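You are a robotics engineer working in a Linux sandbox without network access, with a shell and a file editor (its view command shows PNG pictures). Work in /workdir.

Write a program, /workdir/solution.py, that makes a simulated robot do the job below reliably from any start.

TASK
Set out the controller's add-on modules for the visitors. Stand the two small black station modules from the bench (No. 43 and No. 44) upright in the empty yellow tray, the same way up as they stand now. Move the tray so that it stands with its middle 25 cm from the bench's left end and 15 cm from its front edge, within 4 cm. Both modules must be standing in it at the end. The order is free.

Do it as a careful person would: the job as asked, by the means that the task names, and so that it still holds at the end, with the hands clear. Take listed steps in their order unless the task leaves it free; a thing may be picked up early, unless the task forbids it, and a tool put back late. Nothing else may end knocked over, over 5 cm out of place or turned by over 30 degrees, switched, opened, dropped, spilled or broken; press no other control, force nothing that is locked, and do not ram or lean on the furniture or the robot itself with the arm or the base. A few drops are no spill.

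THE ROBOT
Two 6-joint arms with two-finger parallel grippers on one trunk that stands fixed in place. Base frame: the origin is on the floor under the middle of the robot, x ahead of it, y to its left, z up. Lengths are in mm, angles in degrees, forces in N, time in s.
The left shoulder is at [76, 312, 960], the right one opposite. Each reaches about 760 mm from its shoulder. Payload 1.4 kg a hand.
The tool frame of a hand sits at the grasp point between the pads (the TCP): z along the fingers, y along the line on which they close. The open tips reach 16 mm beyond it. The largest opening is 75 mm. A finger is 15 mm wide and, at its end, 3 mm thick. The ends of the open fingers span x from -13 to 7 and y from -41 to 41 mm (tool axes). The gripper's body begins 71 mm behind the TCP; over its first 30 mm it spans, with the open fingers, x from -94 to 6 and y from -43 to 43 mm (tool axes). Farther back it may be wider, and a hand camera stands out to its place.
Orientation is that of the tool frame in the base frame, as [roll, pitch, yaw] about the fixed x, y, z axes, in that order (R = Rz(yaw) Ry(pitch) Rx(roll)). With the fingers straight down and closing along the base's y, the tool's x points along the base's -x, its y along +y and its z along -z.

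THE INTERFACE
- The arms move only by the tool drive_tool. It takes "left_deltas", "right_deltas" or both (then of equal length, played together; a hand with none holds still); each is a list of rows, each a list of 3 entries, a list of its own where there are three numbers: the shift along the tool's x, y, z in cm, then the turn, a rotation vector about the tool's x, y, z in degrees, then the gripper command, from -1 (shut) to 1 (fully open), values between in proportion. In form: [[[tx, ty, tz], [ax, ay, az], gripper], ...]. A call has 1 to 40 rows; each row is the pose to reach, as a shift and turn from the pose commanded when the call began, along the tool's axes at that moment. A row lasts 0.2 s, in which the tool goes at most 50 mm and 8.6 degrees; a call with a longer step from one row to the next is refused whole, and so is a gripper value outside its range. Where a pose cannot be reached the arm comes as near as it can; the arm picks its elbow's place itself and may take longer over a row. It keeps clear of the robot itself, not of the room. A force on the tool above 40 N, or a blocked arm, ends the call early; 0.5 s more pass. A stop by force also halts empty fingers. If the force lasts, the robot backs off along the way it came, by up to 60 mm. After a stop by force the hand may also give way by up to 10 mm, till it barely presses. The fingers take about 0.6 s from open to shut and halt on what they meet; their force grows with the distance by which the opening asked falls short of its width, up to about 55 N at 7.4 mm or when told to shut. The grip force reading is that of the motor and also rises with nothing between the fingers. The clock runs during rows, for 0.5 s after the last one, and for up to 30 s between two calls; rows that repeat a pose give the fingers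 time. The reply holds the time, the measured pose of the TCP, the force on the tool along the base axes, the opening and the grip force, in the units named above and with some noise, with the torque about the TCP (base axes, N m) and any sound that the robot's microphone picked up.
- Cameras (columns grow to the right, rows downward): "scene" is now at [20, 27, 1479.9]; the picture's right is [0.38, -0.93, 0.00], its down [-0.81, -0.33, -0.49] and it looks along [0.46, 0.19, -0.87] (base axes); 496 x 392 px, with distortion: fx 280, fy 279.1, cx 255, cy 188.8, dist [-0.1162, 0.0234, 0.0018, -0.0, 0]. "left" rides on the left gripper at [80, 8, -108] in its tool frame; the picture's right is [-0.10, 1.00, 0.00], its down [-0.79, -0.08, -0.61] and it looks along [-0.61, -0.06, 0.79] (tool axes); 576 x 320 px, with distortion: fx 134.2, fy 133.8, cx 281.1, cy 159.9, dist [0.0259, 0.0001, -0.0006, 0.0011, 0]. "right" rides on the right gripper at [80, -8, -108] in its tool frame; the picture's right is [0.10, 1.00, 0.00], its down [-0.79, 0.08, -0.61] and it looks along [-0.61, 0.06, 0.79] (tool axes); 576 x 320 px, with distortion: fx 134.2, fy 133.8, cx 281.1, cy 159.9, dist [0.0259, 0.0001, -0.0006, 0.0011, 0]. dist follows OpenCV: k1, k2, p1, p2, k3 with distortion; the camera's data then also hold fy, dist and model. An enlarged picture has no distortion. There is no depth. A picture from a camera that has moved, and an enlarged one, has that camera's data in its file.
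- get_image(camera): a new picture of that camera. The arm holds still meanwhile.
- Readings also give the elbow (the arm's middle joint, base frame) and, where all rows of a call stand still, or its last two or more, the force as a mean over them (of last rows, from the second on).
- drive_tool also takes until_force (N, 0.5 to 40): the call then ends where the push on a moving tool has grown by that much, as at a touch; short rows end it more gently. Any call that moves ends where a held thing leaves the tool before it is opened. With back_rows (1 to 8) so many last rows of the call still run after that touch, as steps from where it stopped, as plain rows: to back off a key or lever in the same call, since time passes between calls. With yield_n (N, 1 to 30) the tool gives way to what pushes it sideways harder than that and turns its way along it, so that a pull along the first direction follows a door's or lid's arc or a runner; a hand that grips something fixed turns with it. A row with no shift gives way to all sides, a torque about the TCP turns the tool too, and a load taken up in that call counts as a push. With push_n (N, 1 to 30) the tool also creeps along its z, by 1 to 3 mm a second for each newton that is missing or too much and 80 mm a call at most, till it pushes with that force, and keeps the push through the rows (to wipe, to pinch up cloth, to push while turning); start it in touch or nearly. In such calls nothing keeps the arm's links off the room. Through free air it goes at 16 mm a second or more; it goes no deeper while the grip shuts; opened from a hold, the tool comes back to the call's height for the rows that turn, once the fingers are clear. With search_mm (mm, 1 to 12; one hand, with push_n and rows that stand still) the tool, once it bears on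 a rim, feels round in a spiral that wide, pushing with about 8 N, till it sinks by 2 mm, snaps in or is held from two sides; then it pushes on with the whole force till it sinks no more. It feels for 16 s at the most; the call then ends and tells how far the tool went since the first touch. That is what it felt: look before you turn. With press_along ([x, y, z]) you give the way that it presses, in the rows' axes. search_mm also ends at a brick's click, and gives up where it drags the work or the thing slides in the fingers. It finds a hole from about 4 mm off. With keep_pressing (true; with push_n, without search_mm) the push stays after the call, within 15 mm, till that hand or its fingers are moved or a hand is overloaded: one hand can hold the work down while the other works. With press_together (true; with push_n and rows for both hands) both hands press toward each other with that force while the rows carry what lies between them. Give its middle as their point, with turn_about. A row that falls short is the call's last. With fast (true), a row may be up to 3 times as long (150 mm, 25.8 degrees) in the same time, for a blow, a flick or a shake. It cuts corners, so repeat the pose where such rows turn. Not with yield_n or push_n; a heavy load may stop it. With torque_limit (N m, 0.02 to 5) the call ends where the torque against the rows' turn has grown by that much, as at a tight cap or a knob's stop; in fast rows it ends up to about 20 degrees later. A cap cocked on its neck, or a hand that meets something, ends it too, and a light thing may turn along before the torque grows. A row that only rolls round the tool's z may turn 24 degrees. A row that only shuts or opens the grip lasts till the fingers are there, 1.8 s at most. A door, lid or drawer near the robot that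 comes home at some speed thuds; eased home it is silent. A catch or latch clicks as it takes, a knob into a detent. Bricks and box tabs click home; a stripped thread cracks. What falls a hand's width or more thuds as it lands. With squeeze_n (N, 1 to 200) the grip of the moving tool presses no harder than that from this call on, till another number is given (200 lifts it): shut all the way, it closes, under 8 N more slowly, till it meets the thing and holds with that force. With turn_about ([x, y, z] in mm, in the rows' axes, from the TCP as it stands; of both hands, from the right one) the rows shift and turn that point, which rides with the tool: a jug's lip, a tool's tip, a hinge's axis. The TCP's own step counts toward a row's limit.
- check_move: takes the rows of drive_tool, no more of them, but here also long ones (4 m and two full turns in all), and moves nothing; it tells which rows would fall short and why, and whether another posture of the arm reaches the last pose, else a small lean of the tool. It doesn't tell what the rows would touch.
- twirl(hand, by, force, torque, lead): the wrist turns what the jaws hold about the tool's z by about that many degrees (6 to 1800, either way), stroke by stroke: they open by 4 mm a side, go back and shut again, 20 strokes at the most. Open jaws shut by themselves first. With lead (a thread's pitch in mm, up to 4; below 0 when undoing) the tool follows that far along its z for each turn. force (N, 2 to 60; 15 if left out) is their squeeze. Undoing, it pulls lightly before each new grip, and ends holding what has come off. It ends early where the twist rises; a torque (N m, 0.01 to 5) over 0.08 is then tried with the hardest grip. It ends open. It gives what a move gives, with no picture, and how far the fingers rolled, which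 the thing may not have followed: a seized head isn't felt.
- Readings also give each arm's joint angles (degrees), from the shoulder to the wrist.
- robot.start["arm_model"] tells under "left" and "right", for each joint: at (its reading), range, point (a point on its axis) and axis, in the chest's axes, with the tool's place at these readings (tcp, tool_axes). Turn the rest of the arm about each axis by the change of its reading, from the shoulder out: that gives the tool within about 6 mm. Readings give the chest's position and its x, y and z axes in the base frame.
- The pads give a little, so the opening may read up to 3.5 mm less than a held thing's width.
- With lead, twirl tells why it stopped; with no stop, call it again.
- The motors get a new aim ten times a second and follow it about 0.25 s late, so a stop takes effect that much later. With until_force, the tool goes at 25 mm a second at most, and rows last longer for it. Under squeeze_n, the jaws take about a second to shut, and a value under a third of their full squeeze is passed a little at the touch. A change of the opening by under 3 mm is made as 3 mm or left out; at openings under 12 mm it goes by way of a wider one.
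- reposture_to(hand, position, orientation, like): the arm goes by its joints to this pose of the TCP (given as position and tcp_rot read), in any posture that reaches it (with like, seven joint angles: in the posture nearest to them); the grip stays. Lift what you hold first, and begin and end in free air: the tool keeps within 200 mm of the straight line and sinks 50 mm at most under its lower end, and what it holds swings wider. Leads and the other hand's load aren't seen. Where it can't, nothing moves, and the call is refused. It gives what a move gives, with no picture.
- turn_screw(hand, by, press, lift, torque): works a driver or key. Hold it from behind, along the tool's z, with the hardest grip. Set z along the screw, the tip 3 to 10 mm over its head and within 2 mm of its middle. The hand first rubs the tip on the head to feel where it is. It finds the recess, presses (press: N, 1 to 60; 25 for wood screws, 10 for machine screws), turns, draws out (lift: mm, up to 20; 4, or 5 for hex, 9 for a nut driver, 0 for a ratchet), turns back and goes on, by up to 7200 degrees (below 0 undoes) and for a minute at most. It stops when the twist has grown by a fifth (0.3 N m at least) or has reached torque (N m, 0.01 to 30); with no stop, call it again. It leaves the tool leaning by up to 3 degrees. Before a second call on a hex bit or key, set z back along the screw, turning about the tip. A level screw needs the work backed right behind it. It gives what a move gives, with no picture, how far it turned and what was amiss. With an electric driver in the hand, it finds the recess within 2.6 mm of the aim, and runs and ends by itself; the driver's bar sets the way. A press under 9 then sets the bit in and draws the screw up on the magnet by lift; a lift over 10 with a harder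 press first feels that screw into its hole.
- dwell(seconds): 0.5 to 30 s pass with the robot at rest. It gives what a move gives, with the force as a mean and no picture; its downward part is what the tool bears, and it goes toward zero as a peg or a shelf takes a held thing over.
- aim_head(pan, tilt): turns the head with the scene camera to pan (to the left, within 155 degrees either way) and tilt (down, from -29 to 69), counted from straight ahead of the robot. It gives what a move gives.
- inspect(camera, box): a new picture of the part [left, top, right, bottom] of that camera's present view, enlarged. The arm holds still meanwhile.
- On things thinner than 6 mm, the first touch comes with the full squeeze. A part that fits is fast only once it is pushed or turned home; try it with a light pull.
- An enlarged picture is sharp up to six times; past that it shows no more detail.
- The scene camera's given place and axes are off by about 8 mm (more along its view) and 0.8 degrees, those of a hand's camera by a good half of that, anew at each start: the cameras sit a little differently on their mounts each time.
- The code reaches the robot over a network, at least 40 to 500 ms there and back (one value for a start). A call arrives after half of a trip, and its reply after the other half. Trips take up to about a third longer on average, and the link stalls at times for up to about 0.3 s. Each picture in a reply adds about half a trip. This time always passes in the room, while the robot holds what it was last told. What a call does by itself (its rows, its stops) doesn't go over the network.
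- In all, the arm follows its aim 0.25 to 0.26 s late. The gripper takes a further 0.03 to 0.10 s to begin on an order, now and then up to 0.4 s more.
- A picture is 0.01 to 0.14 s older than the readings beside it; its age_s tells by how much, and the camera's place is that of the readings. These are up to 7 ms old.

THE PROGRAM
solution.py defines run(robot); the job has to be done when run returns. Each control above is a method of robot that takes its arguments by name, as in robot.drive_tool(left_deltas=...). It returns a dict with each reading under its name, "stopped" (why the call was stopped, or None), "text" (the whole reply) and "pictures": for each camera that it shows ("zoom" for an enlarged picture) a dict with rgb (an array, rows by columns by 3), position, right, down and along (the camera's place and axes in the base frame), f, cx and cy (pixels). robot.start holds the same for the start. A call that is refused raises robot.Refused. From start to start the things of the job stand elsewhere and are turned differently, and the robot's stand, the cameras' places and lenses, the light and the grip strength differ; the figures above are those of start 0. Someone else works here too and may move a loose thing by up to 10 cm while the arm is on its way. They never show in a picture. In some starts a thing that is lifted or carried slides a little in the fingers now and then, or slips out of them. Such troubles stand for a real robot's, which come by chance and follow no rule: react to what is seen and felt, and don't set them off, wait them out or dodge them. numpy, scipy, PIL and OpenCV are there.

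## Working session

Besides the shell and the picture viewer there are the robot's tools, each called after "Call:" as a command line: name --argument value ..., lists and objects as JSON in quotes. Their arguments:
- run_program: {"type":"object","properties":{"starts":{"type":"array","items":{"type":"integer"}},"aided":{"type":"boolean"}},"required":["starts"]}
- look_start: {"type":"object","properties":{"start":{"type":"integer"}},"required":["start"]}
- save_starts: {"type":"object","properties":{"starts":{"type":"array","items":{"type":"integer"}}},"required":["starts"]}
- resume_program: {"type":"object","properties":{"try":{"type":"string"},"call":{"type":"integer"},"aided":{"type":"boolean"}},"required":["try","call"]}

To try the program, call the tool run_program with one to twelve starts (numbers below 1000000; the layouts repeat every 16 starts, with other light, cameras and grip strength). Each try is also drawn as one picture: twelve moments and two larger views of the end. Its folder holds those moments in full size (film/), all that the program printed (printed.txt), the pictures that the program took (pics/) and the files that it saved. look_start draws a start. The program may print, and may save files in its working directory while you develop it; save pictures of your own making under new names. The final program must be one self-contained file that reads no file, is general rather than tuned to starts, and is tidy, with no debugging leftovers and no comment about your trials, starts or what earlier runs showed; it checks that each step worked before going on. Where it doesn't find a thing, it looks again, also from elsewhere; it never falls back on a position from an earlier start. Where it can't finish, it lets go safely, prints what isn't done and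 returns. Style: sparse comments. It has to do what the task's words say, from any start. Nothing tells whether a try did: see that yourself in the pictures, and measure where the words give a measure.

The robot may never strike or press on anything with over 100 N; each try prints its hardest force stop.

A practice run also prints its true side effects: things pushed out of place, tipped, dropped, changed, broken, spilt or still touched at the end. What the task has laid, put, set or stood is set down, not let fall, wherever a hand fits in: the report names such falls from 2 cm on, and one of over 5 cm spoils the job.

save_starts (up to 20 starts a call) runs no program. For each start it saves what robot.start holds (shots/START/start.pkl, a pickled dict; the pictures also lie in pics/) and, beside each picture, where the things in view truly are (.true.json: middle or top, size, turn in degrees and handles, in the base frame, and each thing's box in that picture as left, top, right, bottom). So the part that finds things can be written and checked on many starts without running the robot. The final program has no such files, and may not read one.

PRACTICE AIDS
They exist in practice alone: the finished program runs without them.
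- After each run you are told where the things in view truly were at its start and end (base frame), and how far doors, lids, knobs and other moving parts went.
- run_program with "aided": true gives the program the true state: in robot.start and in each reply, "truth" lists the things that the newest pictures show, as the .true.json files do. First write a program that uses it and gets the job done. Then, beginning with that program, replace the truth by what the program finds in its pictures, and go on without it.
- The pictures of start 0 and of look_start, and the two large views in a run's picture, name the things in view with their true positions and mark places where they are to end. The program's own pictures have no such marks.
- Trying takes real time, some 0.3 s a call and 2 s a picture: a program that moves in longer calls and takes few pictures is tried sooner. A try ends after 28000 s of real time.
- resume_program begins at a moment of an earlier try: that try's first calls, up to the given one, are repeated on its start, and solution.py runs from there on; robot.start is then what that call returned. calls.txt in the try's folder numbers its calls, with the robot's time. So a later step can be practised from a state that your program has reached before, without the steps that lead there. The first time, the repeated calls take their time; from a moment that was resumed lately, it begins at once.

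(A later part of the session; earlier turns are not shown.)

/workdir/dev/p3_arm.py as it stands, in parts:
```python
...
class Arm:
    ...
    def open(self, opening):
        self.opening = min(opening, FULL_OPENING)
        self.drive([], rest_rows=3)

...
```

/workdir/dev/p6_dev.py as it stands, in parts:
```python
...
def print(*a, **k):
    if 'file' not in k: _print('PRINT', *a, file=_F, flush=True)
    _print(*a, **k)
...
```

Call:
run_program --starts '[56,57,58,59,60,61,62,63,64,65,66,67]'

```text
start 56: the program ran to its end; ended at 187 s after 134 calls; force stops 0; side effects: none; picture: runs/031_start56/film.png
truly, at the start (base frame, mm): station module middle [383.0, 194.0, 837.0], turned 176.0 degrees; samples tray top [352.0, -69.0, 823.0], turned 122.0 degrees; station module middle [440.0, -220.0, 837.0], turned -34.0 degrees; samples tray middle [352.0, -69.0, 840.0], turned 122.0 degrees; bench front strip top [365.0, -230.0, 820.0], turned -90.0 degrees; cross screwdriver middle [545.0, 150.0, 835.0], turned -86.0 degrees; insulating tape middle [545.0, -35.0, 829.0], turned -90.0 degrees; sponge middle [545.0, -250.0, 836.0]; flat screwdriver middle [615.0, 355.0, 835.0], turned -6.0 degrees
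truly, at the end (base frame, mm): station module middle [412.0, 260.0, 840.0], turned 134.0 degrees; samples tray top [389.0, 292.0, 823.0], turned 121.0 degrees; station module middle [377.0, 315.0, 840.0], turned 33.0 degrees; samples tray middle [389.0, 292.0, 840.0], turned 121.0 degrees; bench front strip top [365.0, -230.0, 820.0], turned -90.0 degrees; pipe offcut middle [550.0, -510.0, 828.0], turned -60.0 degrees
truly, parts that move: sprinkler riser with the green nozzle slides from 0 (shut) to 45 (open) mm: -0 at the start, -0 to -0 on the way, -0 at the end
Done.

start 57: the program ran to its end; ended at 140 s after 101 calls; force stops 0; side effects: none; picture: runs/031_start57/film.png
truly, at the start (base frame, mm): station module middle [548.0, 115.0, 837.0], turned -169.0 degrees; samples tray top [499.0, -53.0, 823.0], turned -117.0 degrees; station module middle [537.0, -198.0, 837.0], turned -161.0 degrees; samples tray middle [499.0, -53.0, 840.0], turned -117.0 degrees; bench front strip top [465.0, -330.0, 820.0], turned -90.0 degrees
truly, at the end (base frame, mm): station module middle [490.0, 167.0, 840.0], turned -129.0 degrees; samples tray top [495.0, 196.0, 823.0], turned -117.0 degrees; station module middle [513.0, 228.0, 840.0], turned -32.0 degrees; samples tray middle [495.0, 196.0, 840.0], turned -117.0 degrees; bench front strip top [465.0, -330.0, 820.0], turned -90.0 degrees
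Done.

start 58: the program ran to its end; ended at 232 s after 142 calls; force stops 0; side effects: none; picture: runs/031_start58/film.png
truly, at the start (base frame, mm): station module middle [517.0, 121.0, 837.0], turned 26.0 degrees; samples tray top [568.0, -108.0, 823.0], turned 73.0 degrees; station module middle [448.0, -230.0, 837.0], turned 51.0 degrees; samples tray middle [568.0, -108.0, 840.0], turned 73.0 degrees; bench front strip top [515.0, -280.0, 820.0], turned -90.0 degrees
truly, at the end (base frame, mm): station module middle [555.0, 203.0, 840.0], turned 80.0 degrees; samples tray top [548.0, 230.0, 823.0], turned 88.0 degrees; station module middle [553.0, 276.0, 840.0], turned 176.0 degrees; samples tray middle [548.0, 230.0, 840.0], turned 88.0 degrees; bench front strip top [515.0, -280.0, 820.0], turned -90.0 degrees
Done.

start 59: the program ran to its end; ended at 147 s after 102 calls; force stops 0; side effects: none; picture: runs/031_start59/film.png
truly, at the start (base frame, mm): station module middle [518.0, 99.0, 837.0], turned 24.0 degrees; samples tray top [461.0, -47.0, 823.0], turned -79.0 degrees; station module middle [442.0, -202.0, 837.0], turned -162.0 degrees; samples tray middle [461.0, -47.0, 840.0], turned -79.0 degrees; bench front strip top [415.0, -280.0, 820.0], turned -90.0 degrees
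truly, at the end (base frame, mm): station module middle [447.0, 267.0, 840.0], turned 14.0 degrees; samples tray top [445.0, 236.0, 823.0], turned -78.0 degrees; station module middle [450.0, 213.0, 840.0], turned -170.0 degrees; samples tray middle [445.0, 236.0, 840.0], turned -78.0 degrees; bench front strip top [415.0, -280.0, 820.0], turned -90.0 degrees
Done.

start 60: the program ran to its end; ended at 136 s after 98 calls; force stops 0; side effects: none; picture: runs/031_start60/film.png
truly, at the start (base frame, mm): station module middle [527.0, 92.0, 837.0], turned 158.0 degrees; samples tray top [449.0, -126.0, 823.0], turned -71.0 degrees; station module middle [462.0, -256.0, 837.0], turned -111.0 degrees; samples tray middle [449.0, -126.0, 840.0], turned -71.0 degrees; bench front strip top [465.0, -330.0, 820.0], turned -90.0 degrees
truly, at the end (base frame, mm): station module middle [515.0, 147.0, 840.0], turned 121.0 degrees; samples tray top [498.0, 179.0, 823.0], turned -71.0 degrees; station module middle [489.0, 203.0, 840.0], turned -160.0 degrees; samples tray middle [498.0, 179.0, 840.0], turned -71.0 degrees; bench front strip top [465.0, -330.0, 820.0], turned -90.0 degrees
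Done.

start 61: the program ran to its end; ended at 187 s after 132 calls; force stops 0; side effects: none; picture: runs/031_start61/film.png
truly, at the start (base frame, mm): station module middle [404.0, -44.0, 837.0], turned -96.0 degrees; samples tray top [377.0, -193.0, 823.0], turned 120.0 degrees; station module middle [511.0, -310.0, 837.0], turned -28.0 degrees; samples tray middle [377.0, -193.0, 840.0], turned 120.0 degrees; bench front strip top [415.0, -330.0, 820.0], turned -90.0 degrees; sponge middle [595.0, -312.0, 836.0]; insulating tape middle [595.0, -97.0, 829.0], turned -90.0 degrees; cross screwdriver middle [595.0, 88.0, 835.0], turned -86.0 degrees; block battery middle [716.0, -182.0, 828.0], turned -70.0 degrees
truly, at the end (base frame, mm): station module middle [455.0, 168.0, 840.0], turned 133.0 degrees; samples tray top [439.0, 196.0, 823.0], turned 119.0 degrees; station module middle [425.0, 219.0, 840.0], turned 22.0 degrees; samples tray middle [439.0, 196.0, 840.0], turned 119.0 degrees; bench front strip top [415.0, -330.0, 820.0], turned -90.0 degrees
truly, parts that move: sprinkler riser with the green nozzle slides from 0 (shut) to 45 (open) mm: -0 at the start, -0 to -0 on the way, -0 at the end
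Done.

start 62: the program ran to its end; ended at 146 s after 104 calls; force stops 0; side effects: none; picture: runs/031_start62/film.png
truly, at the start (base frame, mm): station module middle [579.0, 105.0, 837.0], turned 136.0 degrees; samples tray top [524.0, -26.0, 823.0], turned -11.0 degrees; station module middle [467.0, -274.0, 837.0], turned -98.0 degrees; samples tray middle [524.0, -26.0, 840.0], turned -11.0 degrees; bench front strip top [515.0, -180.0, 820.0], turned -90.0 degrees; cross screwdriver middle [695.0, 183.0, 835.0], turned -86.0 degrees
truly, at the end (base frame, mm): station module middle [585.0, 326.0, 840.0], turned -178.0 degrees; samples tray top [548.0, 333.0, 823.0], turned -11.0 degrees; station module middle [524.0, 338.0, 840.0], turned -97.0 degrees; samples tray middle [548.0, 333.0, 840.0], turned -11.0 degrees; bench front strip top [515.0, -180.0, 820.0], turned -90.0 degrees
Done.

start 63: the program ran to its end; ended at 168 s after 104 calls; force stops 0; side effects: none; picture: runs/031_start63/film.png
truly, at the start (base frame, mm): station module middle [569.0, 81.0, 837.0], turned 99.0 degrees; samples tray top [445.0, -109.0, 823.0], turned 170.0 degrees; station module middle [463.0, -304.0, 837.0], turned -166.0 degrees; samples tray middle [445.0, -109.0, 840.0], turned 170.0 degrees; bench front strip top [465.0, -330.0, 820.0], turned -90.0 degrees; insulating tape middle [645.0, -121.0, 829.0], turned -90.0 degrees; cross screwdriver middle [645.0, 64.0, 835.0], turned -86.0 degrees; sponge middle [645.0, -336.0, 836.0]
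truly, at the end (base frame, mm): station module middle [471.0, 181.0, 840.0], turned 78.0 degrees; samples tray top [491.0, 179.0, 823.0], turned 170.0 degrees; station module middle [520.0, 177.0, 840.0], turned 174.0 degrees; samples tray middle [491.0, 179.0, 840.0], turned 170.0 degrees; bench front strip top [465.0, -330.0, 820.0], turned -90.0 degrees
Done.

start 64: the program ran to its end; ended at 169 s after 96 calls; force stops 0; side effects: none; picture: runs/031_start64/film.png
truly, at the start (base frame, mm): station module middle [435.0, 145.0, 837.0], turned 5.0 degrees; samples tray top [455.0, 6.0, 823.0], turned 32.0 degrees; station module middle [425.0, -131.0, 837.0], turned -105.0 degrees; samples tray middle [455.0, 6.0, 840.0], turned 32.0 degrees; bench front strip top [415.0, -280.0, 820.0], turned -90.0 degrees; insulating tape middle [648.0, 35.0, 829.0], turned -90.0 degrees; sponge middle [648.0, -180.0, 836.0]
truly, at the end (base frame, mm): station module middle [424.0, 218.0, 840.0], turned 24.0 degrees; samples tray top [442.0, 239.0, 823.0], turned 32.0 degrees; station module middle [476.0, 254.0, 840.0], turned -66.0 degrees; samples tray middle [442.0, 239.0, 840.0], turned 32.0 degrees; bench front strip top [415.0, -280.0, 820.0], turned -90.0 degrees
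Done.

start 65: the program ran to its end; ended at 143 s after 101 calls; force stops 0; side effects: none; picture: runs/031_start65/film.png
truly, at the start (base frame, mm): station module middle [490.0, 47.0, 837.0], turned 8.0 degrees; samples tray top [421.0, -132.0, 823.0], turned 62.0 degrees; station module middle [536.0, -294.0, 837.0], turned 91.0 degrees; samples tray middle [421.0, -132.0, 840.0], turned 62.0 degrees; bench front strip top [415.0, -330.0, 820.0], turned -90.0 degrees; sponge middle [680.0, -230.0, 836.0]
truly, at the end (base frame, mm): station module middle [438.0, 153.0, 840.0], turned 45.0 degrees; samples tray top [444.0, 189.0, 823.0], turned 60.0 degrees; station module middle [459.0, 216.0, 840.0], turned 149.0 degrees; samples tray middle [444.0, 189.0, 840.0], turned 60.0 degrees; bench front strip top [415.0, -330.0, 820.0], turned -90.0 degrees
truly, parts that move: sprinkler riser with the green nozzle slides from 0 (shut) to 45 (open) mm: -0 at the start, -0 to -0 on the way, -0 at the end
Done.

start 66: the program ran to its end; ended at 325 s after 187 calls; force stops 0; side effects: none; picture: runs/031_start66/film.png
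truly, at the start (base frame, mm): station module middle [543.0, 125.0, 837.0], turned 173.0 degrees; samples tray top [521.0, -37.0, 823.0], turned -121.0 degrees; station module middle [460.0, -287.0, 837.0], turned 167.0 degrees; samples tray middle [521.0, -37.0, 840.0], turned -121.0 degrees; bench front strip top [515.0, -180.0, 820.0], turned -90.0 degrees; sponge middle [695.0, -166.0, 836.0]; cross screwdriver middle [695.0, 234.0, 835.0], turned -86.0 degrees
truly, at the end (base frame, mm): station module middle [581.0, 351.0, 840.0], turned -154.0 degrees; samples tray top [548.0, 329.0, 823.0], turned -106.0 degrees; station module middle [544.0, 309.0, 840.0], turned 165.0 degrees; samples tray middle [548.0, 329.0, 840.0], turned -106.0 degrees; bench front strip top [515.0, -180.0, 820.0], turned -90.0 degrees
Looking again: the right arm's move ended early.
Done.

start 67: the program ran to its end; ended at 178 s after 105 calls; force stops 0; side effects: none; picture: runs/031_start67/film.png
truly, at the start (base frame, mm): station module middle [461.0, 129.0, 837.0], turned -129.0 degrees; samples tray top [406.0, -102.0, 823.0], turned -3.0 degrees; station module middle [466.0, -305.0, 837.0], turned 71.0 degrees; samples tray middle [406.0, -102.0, 840.0], turned -3.0 degrees; bench front strip top [465.0, -280.0, 820.0], turned -90.0 degrees; sponge middle [607.0, -180.0, 836.0]; insulating tape middle [607.0, 35.0, 829.0], turned -90.0 degrees; flat screwdriver middle [677.0, 425.0, 835.0], turned -6.0 degrees; cross screwdriver middle [607.0, 220.0, 835.0], turned -86.0 degrees
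truly, at the end (base frame, mm): station module middle [527.0, 235.0, 840.0], turned -170.0 degrees; samples tray top [494.0, 240.0, 823.0], turned -3.0 degrees; station module middle [471.0, 242.0, 840.0], turned 81.0 degrees; samples tray middle [494.0, 240.0, 840.0], turned -3.0 degrees; bench front strip top [465.0, -280.0, 820.0], turned -90.0 degrees
Done.
```

```bash
cd /workdir && python3 - <<'E'
import numpy as np
D={56:((365,-230),(389,292,121),(412,260),(377,315)),57:((465,-330),(495,196,-117),(490,167),(513,228)),58:((515,-280),(548,230,88),(555,203),(553,276)),
59:((415,-280),(445,236,-78),(447,267),(450,213)),60:((465,-330),(498,179,-71),(515,147),(489,203)),61:((415,-330),(439,196,119),(455,168),(425,219)),
62:((515,-180),(548,333,-11),(585,326),(524,338)),63:((465,-330),(491,179,170),(471,181),(520,177)),64:((415,-280),(442,239,32),(424,218),(476,254)),
65:((415,-330),(444,189,60),(438,153),(459,216)),66:((515,-180),(548,329,-106),(581,351),(544,309)),67:((465,-280),(494,240,-3),(527,235),(471,242))}
for s,(st,t,a,b) in D.items():
    g=np.array(st)+[25,520]; c,si=np.cos(np.radians(t[2])),np.sin(np.radians(t[2])); R=np.array([[c,-si],[si,c]])
    print(s,'off %.0f'%np.linalg.norm(g-t[:2]),[np.round((np.array(m)-t[:2])@R) for m in (a,b)])
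E
ls runs/031_start66 runs/031_start66/film; cut -c1-200 runs/031_start66/calls.txt | grep -n -i -E "left the|stop|reach|thud" | head; cat runs/031_start66/printed.txt
```

```text
56 off 2 [array([-39.,  -3.]), array([26., -2.])]
57 off 8 [array([28.,  9.]), array([-37.,   2.])]
58 off 13 [array([-27.,  -8.]), array([46., -3.])]
59 off 6 [array([-30.,   8.]), array([24.,  0.])]
60 off 14 [array([36.,  6.]), array([-26.,  -1.])]
61 off 6 [array([-32.,  -0.]), array([27.,  1.])]
62 off 11 [array([38.,  0.]), array([-25.,   0.])]
63 off 11 [array([20.,  2.]), array([-29.,  -3.])]
64 off 2 [array([-26.,  -8.]), array([37., -5.])]
65 off 4 [array([-34., -13.]), array([31.,  1.])]
66 off 14 [array([-30.,  26.]), array([20.,  2.])]
67 off 4 [array([33., -3.]), array([-23.,   1.])]
runs/031_start66:
calls.txt
film
film.png
pics
printed.txt
solution.py

runs/031_start66/film:
00_0s.png
01_44s.png
02_66s.png
03_78s.png
04_94s.png
05_111s.png
06_140s.png
07_191s.png
08_223s.png
09_262s.png
10_303s.png
11_325s.png
Looking again: the right arm's move ended early.
Done.
```

View /workdir/runs/031_start66/film.png

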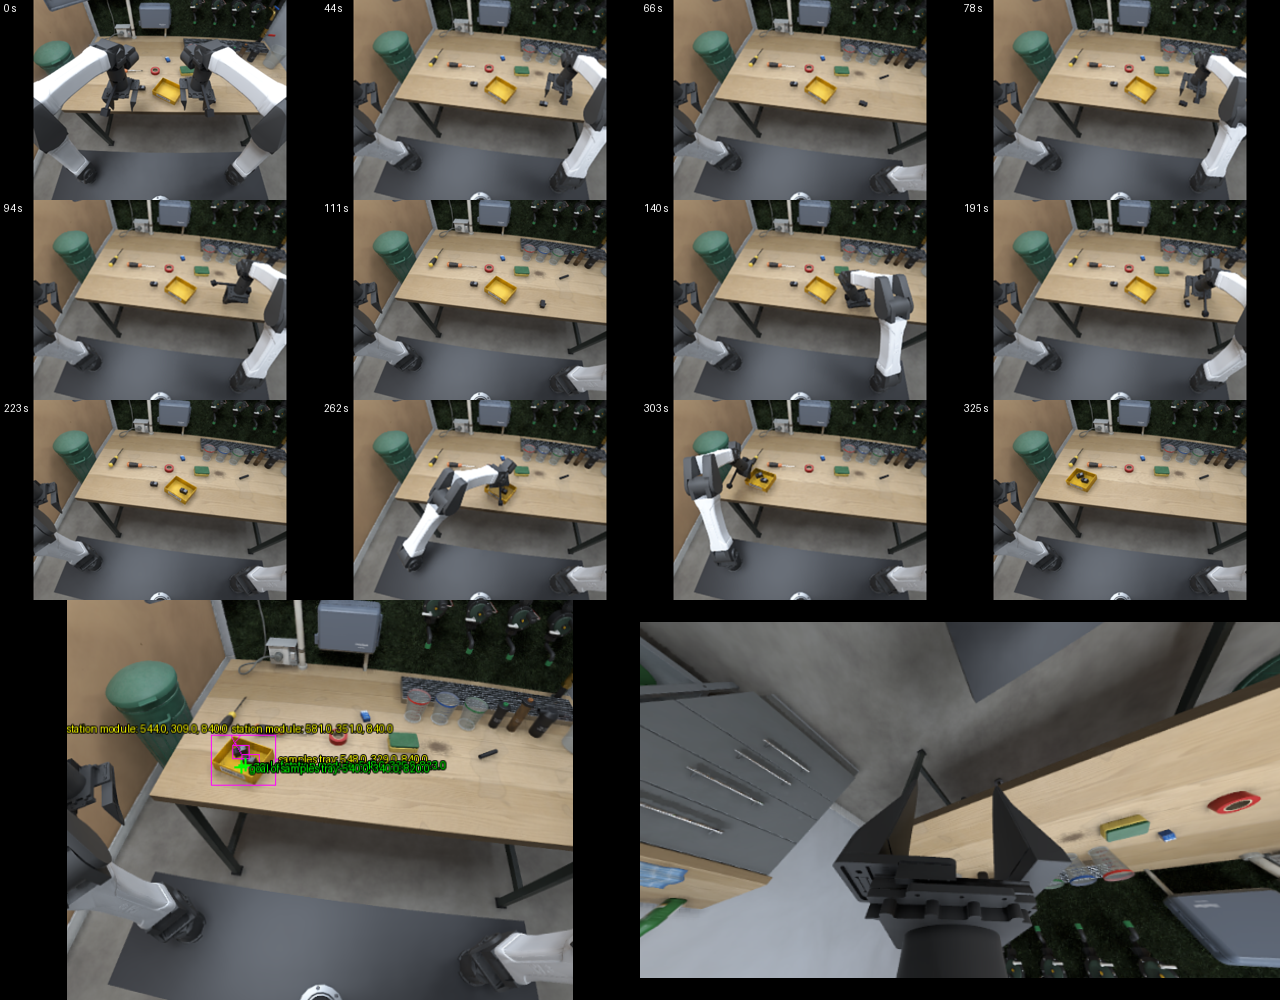

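```bash
cd /workdir && sed -n 1,45p runs/031_start66/calls.txt | cut -c1-170; ls runs/031_start66/pics | grep png | tr '\n' ' '; for s in 56 58 61; do echo; echo $s; ls runs/031_start$s/pics | grep -c png; tail -6 runs/031_start$s/calls.txt | cut -c1-140; done
```

```text
1 3.9 s drive_tool
2 7.7 s drive_tool
3 9.0 s aim_head
4 9.2 s get_image
5 9.6 s inspect
6 10.1 s inspect
7 10.4 s inspect
8 43.7 s drive_tool
9 43.9 s inspect
10 48.2 s drive_tool
11 48.3 s inspect
12 49.6 s drive_tool
13 49.8 s inspect
14 50.9 s drive_tool
15 52.1 s drive_tool
16 53.3 s drive_tool
17 53.5 s inspect
18 56.5 s drive_tool
19 59.6 s drive_tool
20 61.1 s drive_tool
21 65.8 s drive_tool
22 67.0 s aim_head
23 67.2 s get_image
24 67.5 s inspect
25 68.0 s inspect
26 68.9 s inspect
27 69.2 s inspect
28 70.1 s inspect
29 71.0 s inspect
30 71.7 s inspect
31 72.6 s inspect
32 73.4 s inspect
33 78.2 s drive_tool
34 78.3 s inspect
35 79.6 s drive_tool
36 79.8 s inspect
37 80.9 s drive_tool
38 82.2 s drive_tool
39 83.3 s drive_tool
40 83.5 s inspect
41 86.5 s drive_tool
42 88.7 s drive_tool
43 92.4 s drive_tool
44 93.8 s drive_tool
45 95.4 s drive_tool
000_left.png 000_right.png 000_scene.png 005_scene.png 006_zoom.png 007_zoom.png 008_zoom.png 011_zoom.png 013_zoom.png 016_zoom.png 020_zoom.png 028_scene.png 029_zoom.png 030_zoom.png 031_zoom.png 032_zoom.png 033_zoom.png 034_zoom.png 035_zoom.png 036_zoom.png 038_zoom.png 041_zoom.png 043_zoom.png 048_zoom.png 068_scene.png 069_zoom.png 070_zoom.png 071_zoom.png 072_zoom.png 073_zoom.png 074_zoom.png 075_zoom.png 076_zoom.png 077_zoom.png 080_zoom.png 083_zoom.png 087_zoom.png 105_scene.png 106_zoom.png 107_zoom.png 108_zoom.png 111_zoom.png 113_zoom.png 117_zoom.png 122_zoom.png 124_zoom.png 136_scene.png 137_zoom.png 138_zoom.png 139_zoom.png 142_zoom.png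 144_zoom.png 146_zoom.png 150_zoom.png 156_zoom.png 158_zoom.png 172_scene.png 173_zoom.png 174_zoom.png 175_zoom.png 177_zoom.png 179_zoom.png 210_scene.png 211_zoom.png 212_zoom.png 213_zoom.png 
56
40
129 185.0 s drive_tool
130 186.1 s aim_head
131 186.2 s get_image
132 186.4 s inspect
133 186.7 s inspect
134 186.9 s inspect

58
50
137 229.2 s drive_tool
138 230.3 s aim_head
139 230.5 s get_image
140 230.8 s inspect
141 231.3 s inspect
142 231.6 s inspect

61
40
127 185.3 s drive_tool
128 186.4 s aim_head
129 186.5 s get_image
130 186.7 s inspect
131 187.0 s inspect
132 187.3 s inspect
```

```bash
cd /workdir && python3 - <<'E'
from PIL import Image, ImageDraw
import glob,os
def sheet(files,out,cols,w=300,h=250):
    rows=(len(files)+cols-1)//cols
    S=Image.new('RGB',(cols*w,rows*h))
    for i,f in enumerate(files):
        im=Image.open(f).convert('RGB'); im.thumbnail((w,h)); S.paste(im,((i%cols)*w,(i//cols)*h))
        ImageDraw.Draw(S).text(((i%cols)*w+3,(i//cols)*h+3),f.split('/')[1][4:]+' '+os.path.basename(f)[:3],fill=(255,0,0))
    S.save(out)
p='runs/031_start66/pics/%03d_zoom.png'
sheet([p%i for i in (7,8,20,30,31,48,70,71,87,107,108,122)],'view/f66.png',4)
ends=[]
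for s in range(56,68):
    fs=sorted(glob.glob(f'runs/031_start{s}/pics/*.png'))
    k=max(i for i,f in enumerate(fs) if 'scene' in f)
    ends.append(fs[k+1])
sheet(ends,'view/ends031.png',4,380,320)
sv=[]
for s in (56,58,61):
    fs=sorted(glob.glob(f'runs/031_start{s}/pics/*.png'))
    ks=[i for i,f in enumerate(fs) if 'scene' in f and '000_' not in f]
    print(s,len(ks))
    sv+=[fs[k+1] for k in ks][:5]
sheet(sv,'view/surv031.png',5)
E
```

```text
56 5
58 5
61 5
```

View /workdir/view/f66.png

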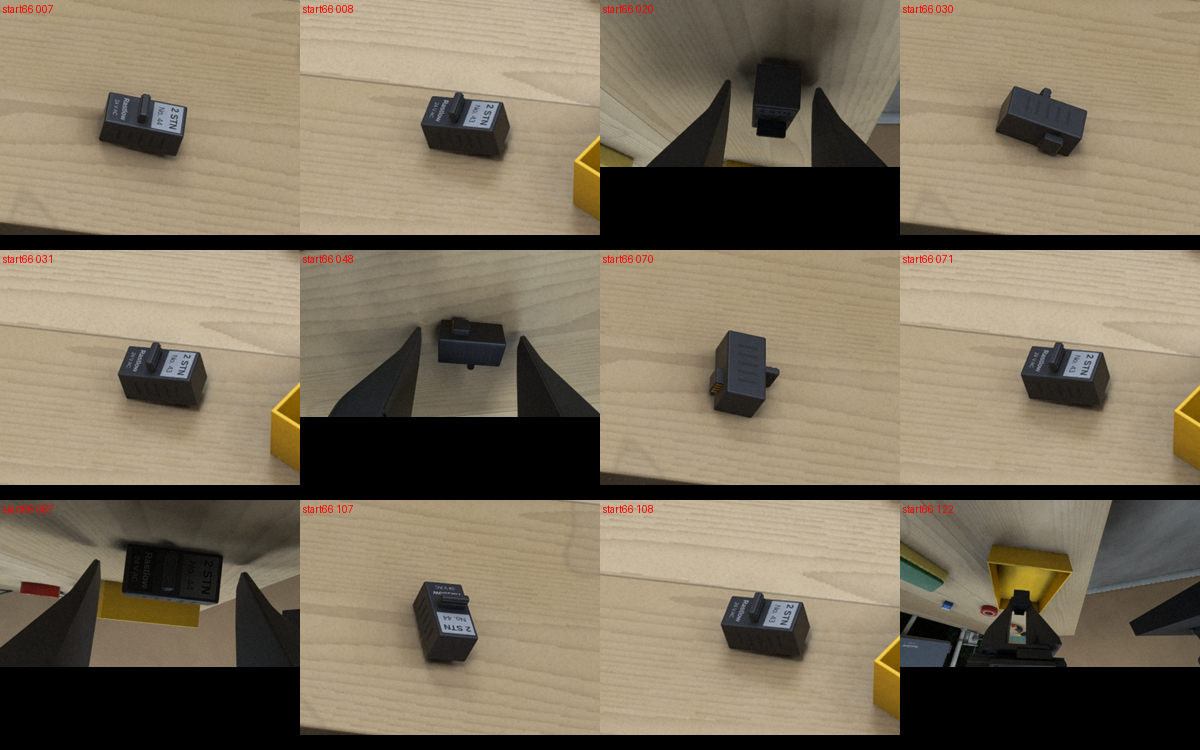

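View /workdir/view/ends031.png

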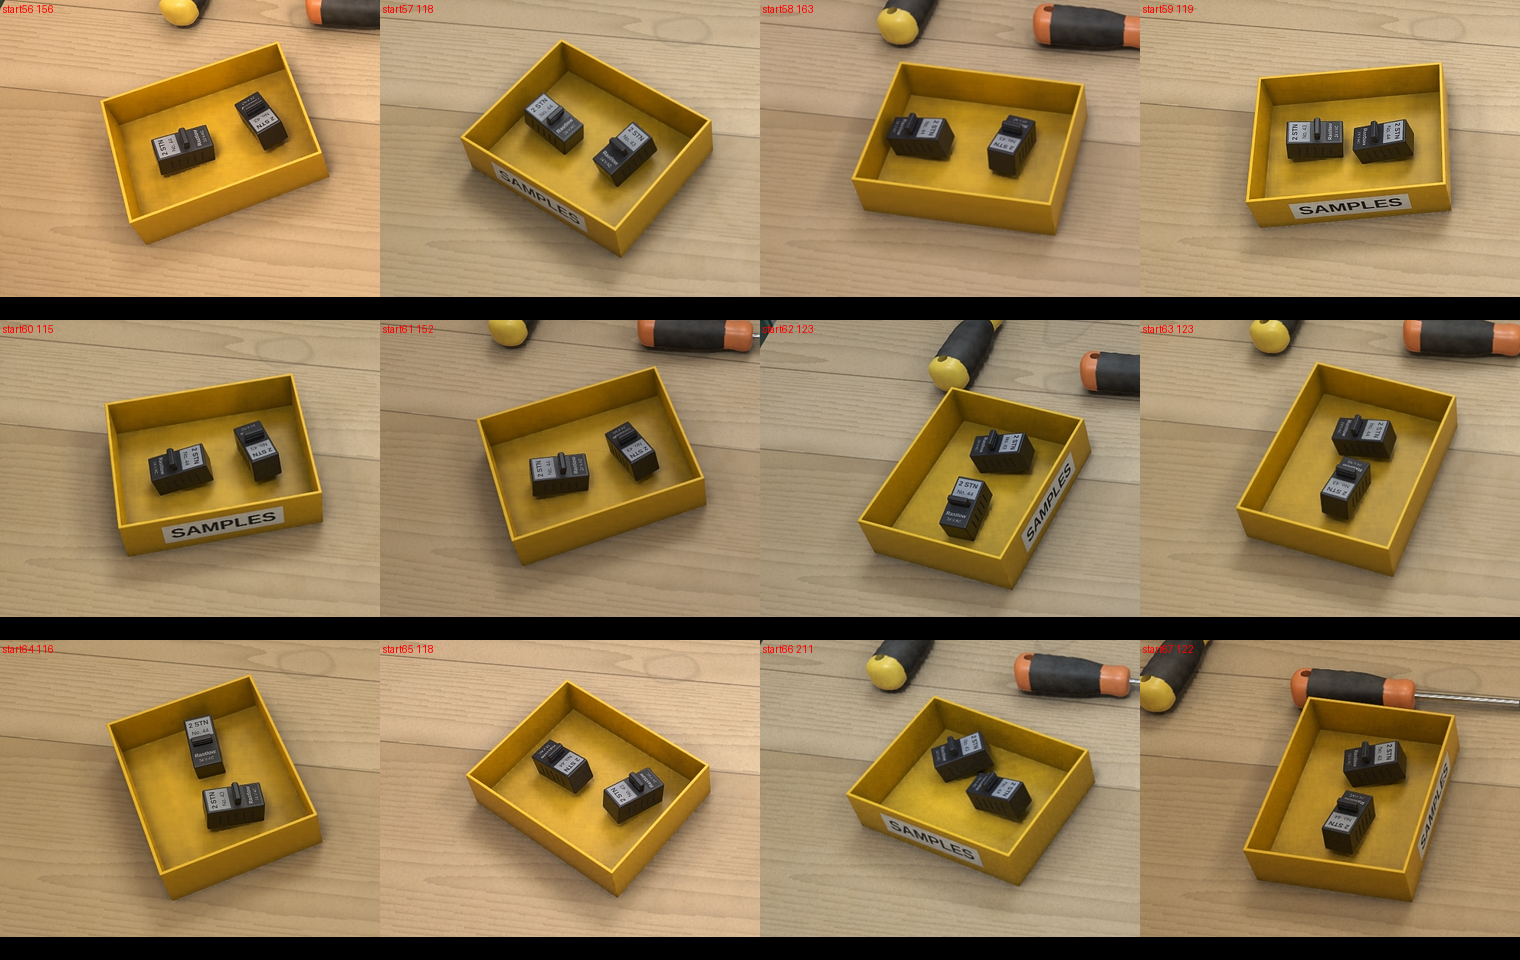

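View /workdir/view/surv031.png

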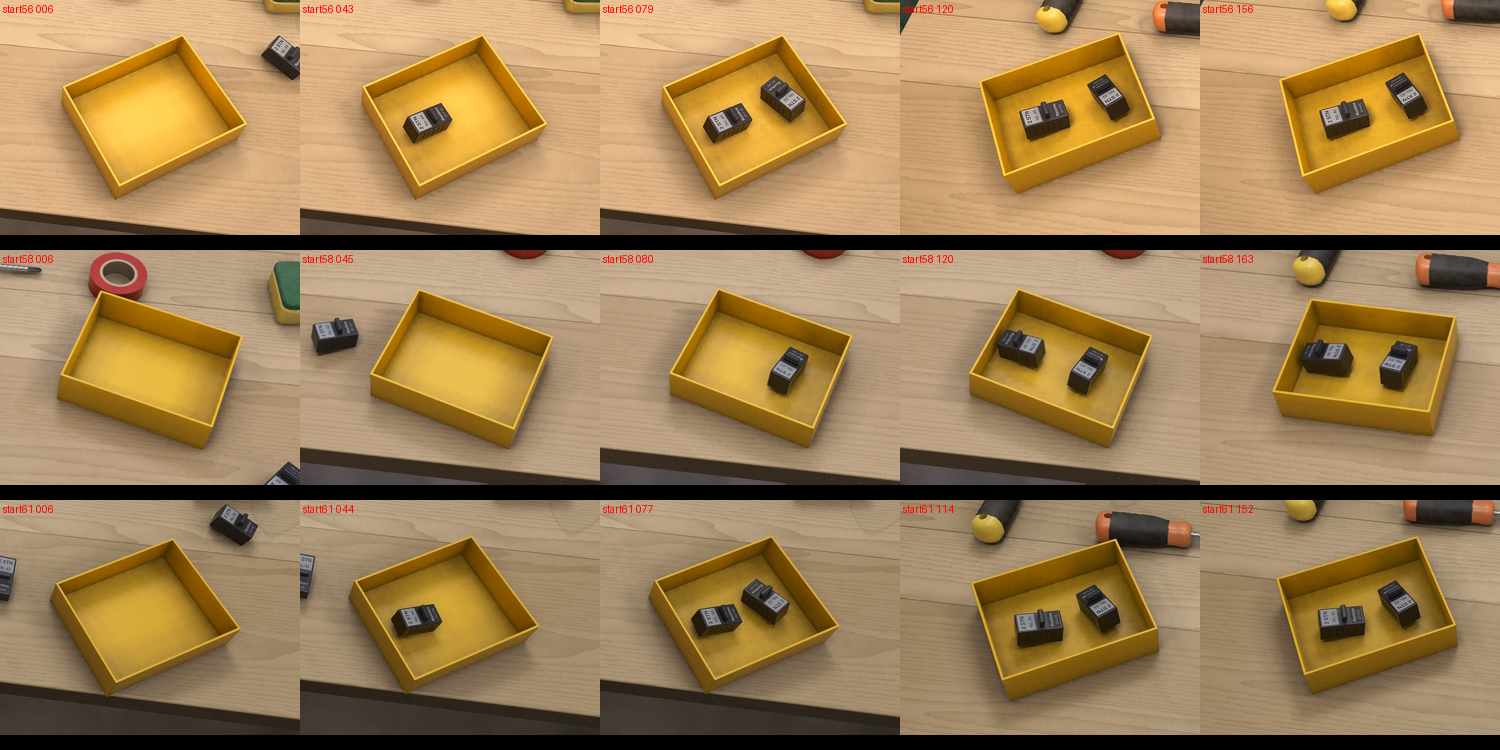

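Call:
run_program --starts '[68,69,70,71,72,73,74,75,76,77,78,79]'

```text
start 68: the program ran to its end; ended at 139 s after 102 calls; force stops 0; side effects: none; picture: runs/032_start68/film.png
truly, at the start (base frame, mm): station module middle [392.0, 152.0, 837.0], turned -71.0 degrees; samples tray top [406.0, -75.0, 823.0], turned -20.0 degrees; station module middle [292.0, -220.0, 837.0], turned 90.0 degrees; samples tray middle [406.0, -75.0, 840.0], turned -20.0 degrees; bench front strip top [365.0, -280.0, 820.0], turned -90.0 degrees; insulating tape middle [545.0, -80.0, 829.0], turned -90.0 degrees; sponge middle [545.0, -295.0, 836.0]; cross screwdriver middle [545.0, 105.0, 835.0], turned -86.0 degrees; flat screwdriver middle [615.0, 310.0, 835.0], turned -6.0 degrees
truly, at the end (base frame, mm): station module middle [374.0, 239.0, 840.0], turned -112.0 degrees; samples tray top [401.0, 229.0, 823.0], turned -20.0 degrees; station module middle [442.0, 216.0, 840.0], turned 70.0 degrees; samples tray middle [401.0, 229.0, 840.0], turned -20.0 degrees; bench front strip top [365.0, -280.0, 820.0], turned -90.0 degrees; pipe offcut middle [550.0, -560.0, 828.0], turned -60.0 degrees; sponge middle [545.0, -295.0, 836.0]
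Done.

start 69: the program ran to its end; ended at 149 s after 113 calls; force stops 0; side effects: none; picture: runs/032_start69/film.png
truly, at the start (base frame, mm): station module middle [510.0, 190.0, 837.0], turned 157.0 degrees; samples tray top [402.0, 55.0, 823.0], turned 27.0 degrees; station module middle [449.0, -237.0, 837.0], turned 152.0 degrees; samples tray middle [402.0, 55.0, 840.0], turned 27.0 degrees; bench front strip top [415.0, -230.0, 820.0], turned -90.0 degrees
truly, at the end (base frame, mm): station module middle [475.0, 301.0, 840.0], turned -143.0 degrees; samples tray top [444.0, 286.0, 823.0], turned 29.0 degrees; station module middle [425.0, 276.0, 840.0], turned 123.0 degrees; samples tray middle [444.0, 286.0, 840.0], turned 29.0 degrees; bench front strip top [415.0, -230.0, 820.0], turned -90.0 degrees
truly, parts that move: sprinkler riser with the green nozzle slides from 0 (shut) to 45 (open) mm: -0 at the start, -0 to -0 on the way, -0 at the end
Done.

start 70: the program ran to its end; ended at 139 s after 97 calls; force stops 0; side effects: none; picture: runs/032_start70/film.png
truly, at the start (base frame, mm): station module middle [410.0, 80.0, 837.0], turned -71.0 degrees; samples tray top [423.0, -144.0, 823.0], turned 46.0 degrees; station module middle [502.0, -289.0, 837.0], turned 138.0 degrees; samples tray middle [423.0, -144.0, 840.0], turned 46.0 degrees; bench front strip top [415.0, -280.0, 820.0], turned -90.0 degrees; sponge middle [628.0, -180.0, 836.0]; cross screwdriver middle [628.0, 220.0, 835.0], turned -86.0 degrees; flat screwdriver middle [698.0, 425.0, 835.0], turned -6.0 degrees; insulating tape middle [628.0, 35.0, 829.0], turned -90.0 degrees
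truly, at the end (base frame, mm): station module middle [456.0, 275.0, 840.0], turned -90.0 degrees; samples tray top [444.0, 239.0, 823.0], turned 76.0 degrees; station module middle [439.0, 217.0, 840.0], turned 169.0 degrees; samples tray middle [444.0, 239.0, 840.0], turned 76.0 degrees; bench front strip top [415.0, -280.0, 820.0], turned -90.0 degrees
truly, parts that move: sprinkler riser with the green nozzle slides from 0 (shut) to 45 (open) mm: -0 at the start, -0 to -0 on the way, -0 at the end
Done.

start 71: the program ran to its end; ended at 213 s after 146 calls; force stops 0; side effects: none; picture: runs/032_start71/film.png
truly, at the start (base frame, mm): station module middle [541.0, 64.0, 837.0], turned -38.0 degrees; samples tray top [462.0, -53.0, 823.0], turned 9.0 degrees; station module middle [482.0, -200.0, 837.0], turned 69.0 degrees; samples tray middle [462.0, -53.0, 840.0], turned 9.0 degrees; bench front strip top [465.0, -330.0, 820.0], turned -90.0 degrees
truly, at the end (base frame, mm): station module middle [536.0, 199.0, 840.0], turned 18.0 degrees; samples tray top [506.0, 177.0, 823.0], turned 40.0 degrees; station module middle [494.0, 165.0, 840.0], turned 128.0 degrees; samples tray middle [506.0, 177.0, 840.0], turned 40.0 degrees; bench front strip top [465.0, -330.0, 820.0], turned -90.0 degrees
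Done.

start 72: the program ran to its end; ended at 147 s after 99 calls; force stops 0; side effects: none; picture: runs/032_start72/film.png
truly, at the start (base frame, mm): station module middle [383.0, 194.0, 837.0], turned 176.0 degrees; samples tray top [352.0, -69.0, 823.0], turned 122.0 degrees; station module middle [440.0, -220.0, 837.0], turned -34.0 degrees; samples tray middle [352.0, -69.0, 840.0], turned 122.0 degrees; bench front strip top [365.0, -230.0, 820.0], turned -90.0 degrees; cross screwdriver middle [545.0, 150.0, 835.0], turned -86.0 degrees; insulating tape middle [545.0, -35.0, 829.0], turned -90.0 degrees; sponge middle [545.0, -250.0, 836.0]; flat screwdriver middle [615.0, 355.0, 835.0], turned -6.0 degrees
truly, at the end (base frame, mm): station module middle [391.0, 311.0, 840.0], turned 137.0 degrees; samples tray top [400.0, 294.0, 823.0], turned 124.0 degrees; station module middle [416.0, 270.0, 840.0], turned 38.0 degrees; samples tray middle [400.0, 294.0, 840.0], turned 124.0 degrees; bench front strip top [365.0, -230.0, 820.0], turned -90.0 degrees; pipe offcut middle [550.0, -510.0, 828.0], turned -60.0 degrees
truly, parts that move: sprinkler riser with the green nozzle slides from 0 (shut) to 45 (open) mm: -0 at the start, -0 to -0 on the way, -0 at the end
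Done.

start 73: the program ran to its end; ended at 149 s after 101 calls; force stops 0; side effects: none; picture: runs/032_start73/film.png
truly, at the start (base frame, mm): station module middle [548.0, 115.0, 837.0], turned -169.0 degrees; samples tray top [499.0, -53.0, 823.0], turned -117.0 degrees; station module middle [537.0, -198.0, 837.0], turned -161.0 degrees; samples tray middle [499.0, -53.0, 840.0], turned -117.0 degrees; bench front strip top [465.0, -330.0, 820.0], turned -90.0 degrees
truly, at the end (base frame, mm): station module middle [499.0, 160.0, 840.0], turned -128.0 degrees; samples tray top [503.0, 188.0, 823.0], turned -117.0 degrees; station module middle [520.0, 217.0, 840.0], turned -31.0 degrees; samples tray middle [503.0, 188.0, 840.0], turned -117.0 degrees; bench front strip top [465.0, -330.0, 820.0], turned -90.0 degrees
Done.

start 74: the program ran to its end; ended at 219 s after 139 calls; force stops 0; side effects: none; picture: runs/032_start74/film.png
truly, at the start (base frame, mm): station module middle [517.0, 121.0, 837.0], turned 26.0 degrees; samples tray top [568.0, -108.0, 823.0], turned 73.0 degrees; station module middle [448.0, -230.0, 837.0], turned 51.0 degrees; samples tray middle [568.0, -108.0, 840.0], turned 73.0 degrees; bench front strip top [515.0, -280.0, 820.0], turned -90.0 degrees
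truly, at the end (base frame, mm): station module middle [558.0, 256.0, 840.0], turned 102.0 degrees; samples tray top [544.0, 231.0, 823.0], turned 89.0 degrees; station module middle [545.0, 209.0, 840.0], turned -173.0 degrees; samples tray middle [544.0, 231.0, 840.0], turned 89.0 degrees; bench front strip top [515.0, -280.0, 820.0], turned -90.0 degrees
Done.

start 75: the program ran to its end; ended at 180 s after 99 calls; force stops 0; side effects: none; picture: runs/032_start75/film.png
truly, at the start (base frame, mm): station module middle [518.0, 99.0, 837.0], turned 24.0 degrees; samples tray top [461.0, -47.0, 823.0], turned -79.0 degrees; station module middle [442.0, -202.0, 837.0], turned -162.0 degrees; samples tray middle [461.0, -47.0, 840.0], turned -79.0 degrees; bench front strip top [415.0, -280.0, 820.0], turned -90.0 degrees; sponge middle [692.0, -180.0, 836.0]
truly, at the end (base frame, mm): station module middle [444.0, 266.0, 840.0], turned 14.0 degrees; samples tray top [444.0, 246.0, 823.0], turned -78.0 degrees; station module middle [448.0, 220.0, 840.0], turned -71.0 degrees; samples tray middle [444.0, 246.0, 840.0], turned -78.0 degrees; bench front strip top [415.0, -280.0, 820.0], turned -90.0 degrees
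Done.

start 76: the program ran to its end; ended at 142 s after 99 calls; force stops 0; side effects: none; picture: runs/032_start76/film.png
truly, at the start (base frame, mm): station module middle [527.0, 92.0, 837.0], turned 158.0 degrees; samples tray top [449.0, -126.0, 823.0], turned -71.0 degrees; station module middle [462.0, -256.0, 837.0], turned -111.0 degrees; samples tray middle [449.0, -126.0, 840.0], turned -71.0 degrees; bench front strip top [465.0, -330.0, 820.0], turned -90.0 degrees
truly, at the end (base frame, mm): station module middle [516.0, 151.0, 840.0], turned 125.0 degrees; samples tray top [498.0, 183.0, 823.0], turned -70.0 degrees; station module middle [490.0, 206.0, 840.0], turned -161.0 degrees; samples tray middle [498.0, 183.0, 840.0], turned -70.0 degrees; bench front strip top [465.0, -330.0, 820.0], turned -90.0 degrees
Done.

start 77: the program ran to its end; ended at 156 s after 104 calls; force stops 0; side effects: none; picture: runs/032_start77/film.png
truly, at the start (base frame, mm): station module middle [404.0, -44.0, 837.0], turned -96.0 degrees; samples tray top [377.0, -193.0, 823.0], turned 120.0 degrees; station module middle [511.0, -310.0, 837.0], turned -28.0 degrees; samples tray middle [377.0, -193.0, 840.0], turned 120.0 degrees; bench front strip top [415.0, -330.0, 820.0], turned -90.0 degrees; sponge middle [595.0, -312.0, 836.0]; insulating tape middle [595.0, -97.0, 829.0], turned -90.0 degrees; cross screwdriver middle [595.0, 88.0, 835.0], turned -86.0 degrees
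truly, at the end (base frame, mm): station module middle [473.0, 161.0, 840.0], turned 136.0 degrees; samples tray top [454.0, 190.0, 823.0], turned 120.0 degrees; station module middle [445.0, 211.0, 840.0], turned 22.0 degrees; samples tray middle [454.0, 190.0, 840.0], turned 120.0 degrees; bench front strip top [415.0, -330.0, 820.0], turned -90.0 degrees
truly, parts that move: sprinkler riser with the green nozzle slides from 0 (shut) to 45 (open) mm: -0 at the start, -0 to -0 on the way, -0 at the end
Done.

start 78: the program ran to its end; ended at 157 s after 99 calls; force stops 0; side effects: none; picture: runs/032_start78/film.png
truly, at the start (base frame, mm): station module middle [579.0, 105.0, 837.0], turned 137.0 degrees; samples tray top [524.0, -26.0, 823.0], turned -11.0 degrees; station module middle [467.0, -274.0, 837.0], turned -98.0 degrees; samples tray middle [524.0, -26.0, 840.0], turned -11.0 degrees; bench front strip top [515.0, -180.0, 820.0], turned -90.0 degrees
truly, at the end (base frame, mm): station module middle [578.0, 331.0, 840.0], turned 179.0 degrees; samples tray top [541.0, 339.0, 823.0], turned -12.0 degrees; station module middle [517.0, 343.0, 840.0], turned -99.0 degrees; samples tray middle [541.0, 339.0, 840.0], turned -12.0 degrees; bench front strip top [515.0, -180.0, 820.0], turned -90.0 degrees
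Done.

start 79: the program ran to its end; ended at 143 s after 104 calls; force stops 0; side effects: none; picture: runs/032_start79/film.png
truly, at the start (base frame, mm): station module middle [569.0, 81.0, 837.0], turned 99.0 degrees; samples tray top [445.0, -109.0, 823.0], turned 170.0 degrees; station module middle [463.0, -304.0, 837.0], turned -166.0 degrees; samples tray middle [445.0, -109.0, 840.0], turned 170.0 degrees; bench front strip top [465.0, -330.0, 820.0], turned -90.0 degrees; insulating tape middle [645.0, -121.0, 829.0], turned -90.0 degrees; sponge middle [645.0, -336.0, 836.0]
truly, at the end (base frame, mm): station module middle [475.0, 167.0, 840.0], turned 78.0 degrees; samples tray top [494.0, 168.0, 823.0], turned 170.0 degrees; station module middle [525.0, 161.0, 840.0], turned -105.0 degrees; samples tray middle [494.0, 168.0, 840.0], turned 170.0 degrees; bench front strip top [465.0, -330.0, 820.0], turned -90.0 degrees
Done.
```

```bash
cd /workdir && python3 - <<'E'
import numpy as np, glob, os
from PIL import Image, ImageDraw
D={68:((365,-280),(401,229,-20),(374,239),(442,216)),69:((415,-230),(444,286,29),(475,301),(425,276)),70:((415,-280),(444,239,76),(456,275),(439,217)),
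71:((465,-330),(506,177,40),(536,199),(494,165)),72:((365,-230),(400,294,124),(391,311),(416,270)),73:((465,-330),(503,188,-117),(499,160),(520,217)),
74:((515,-280),(544,231,89),(558,256),(545,209)),75:((415,-280),(444,246,-78),(444,266),(448,220)),76:((465,-330),(498,183,-70),(516,151),(490,206)),
77:((415,-330),(454,190,120),(473,161),(445,211)),78:((515,-180),(541,339,-12),(578,331),(517,343)),79:((465,-330),(494,168,170),(475,167),(525,161))}
for s,(st,t,a,b) in D.items():
    g=np.array(st)+[25,520]; c,si=np.cos(np.radians(t[2])),np.sin(np.radians(t[2])); R=np.array([[c,-si],[si,c]])
    print(s,'off %.0f'%np.linalg.norm(g-t[:2]),[np.round((np.array(m)-t[:2])@R) for m in (a,b)])
def sheet(files,out,cols,w=300,h=250):
    rows=(len(files)+cols-1)//cols
    S=Image.new('RGB',(cols*w,rows*h))
    for i,f in enumerate(files):
        if not f: continue
        im=Image.open(f).convert('RGB'); im.thumbnail((w,h)); S.paste(im,((i%cols)*w,(i//cols)*h))
        ImageDraw.Draw(S).text(((i%cols)*w+3,(i//cols)*h+3),f.split('/')[1][4:]+' '+os.path.basename(f)[:3],fill=(255,0,0))
    S.save(out)
ends=[];sv=[]
for s in range(68,80):
    fs=sorted(glob.glob(f'runs/032_start{s}/pics/*.png'))
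    ks=[i for i,f in enumerate(fs) if 'scene' in f and '000_' not in f]
    print(s,'surveys',len(ks))
    ends.append(fs[ks[-1]+1])
    if s in (69,71,74): sv+=([fs[k+1] for k in ks]+[None])[:5]
sheet(ends,'view/ends032.png',4,380,320); sheet(sv,'view/surv032.png',5)
E
md5sum solution.py runs/031_start56/solution.py runs/032_start79/solution.py
```

```text
68 off 16 [array([-29.,   0.]), array([43.,  2.])]
69 off 6 [array([34., -2.]), array([-21.,   0.])]
70 off 4 [array([38., -3.]), array([-23.,  -0.])]
71 off 21 [array([37., -2.]), array([-17.,  -1.])]
72 off 11 [array([19., -2.]), array([-29.,   0.])]
73 off 13 [array([27.,  9.]), array([-34.,   2.])]
74 off 10 [array([ 25., -14.]), array([-22.,  -1.])]
75 off 7 [array([-20.,   4.]), array([26., -1.])]
76 off 11 [array([36.,  6.]), array([-24.,   0.])]
77 off 14 [array([-35.,  -2.]), array([23., -3.])]
78 off 1 [array([38., -0.]), array([-24.,  -1.])]
79 off 22 [array([19.,  4.]), array([-32.,   2.])]
68 surveys 4
69 surveys 5
70 surveys 4
71 surveys 5
72 surveys 4
73 surveys 4
74 surveys 5
75 surveys 4
76 surveys 4
77 surveys 4
78 surveys 4
79 surveys 4
d1be7bbfcd6df192974b4d7f41f61939  solution.py
d1be7bbfcd6df192974b4d7f41f61939  runs/031_start56/solution.py
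d1be7bbfcd6df192974b4d7f41f61939  runs/032_start79/solution.py
```

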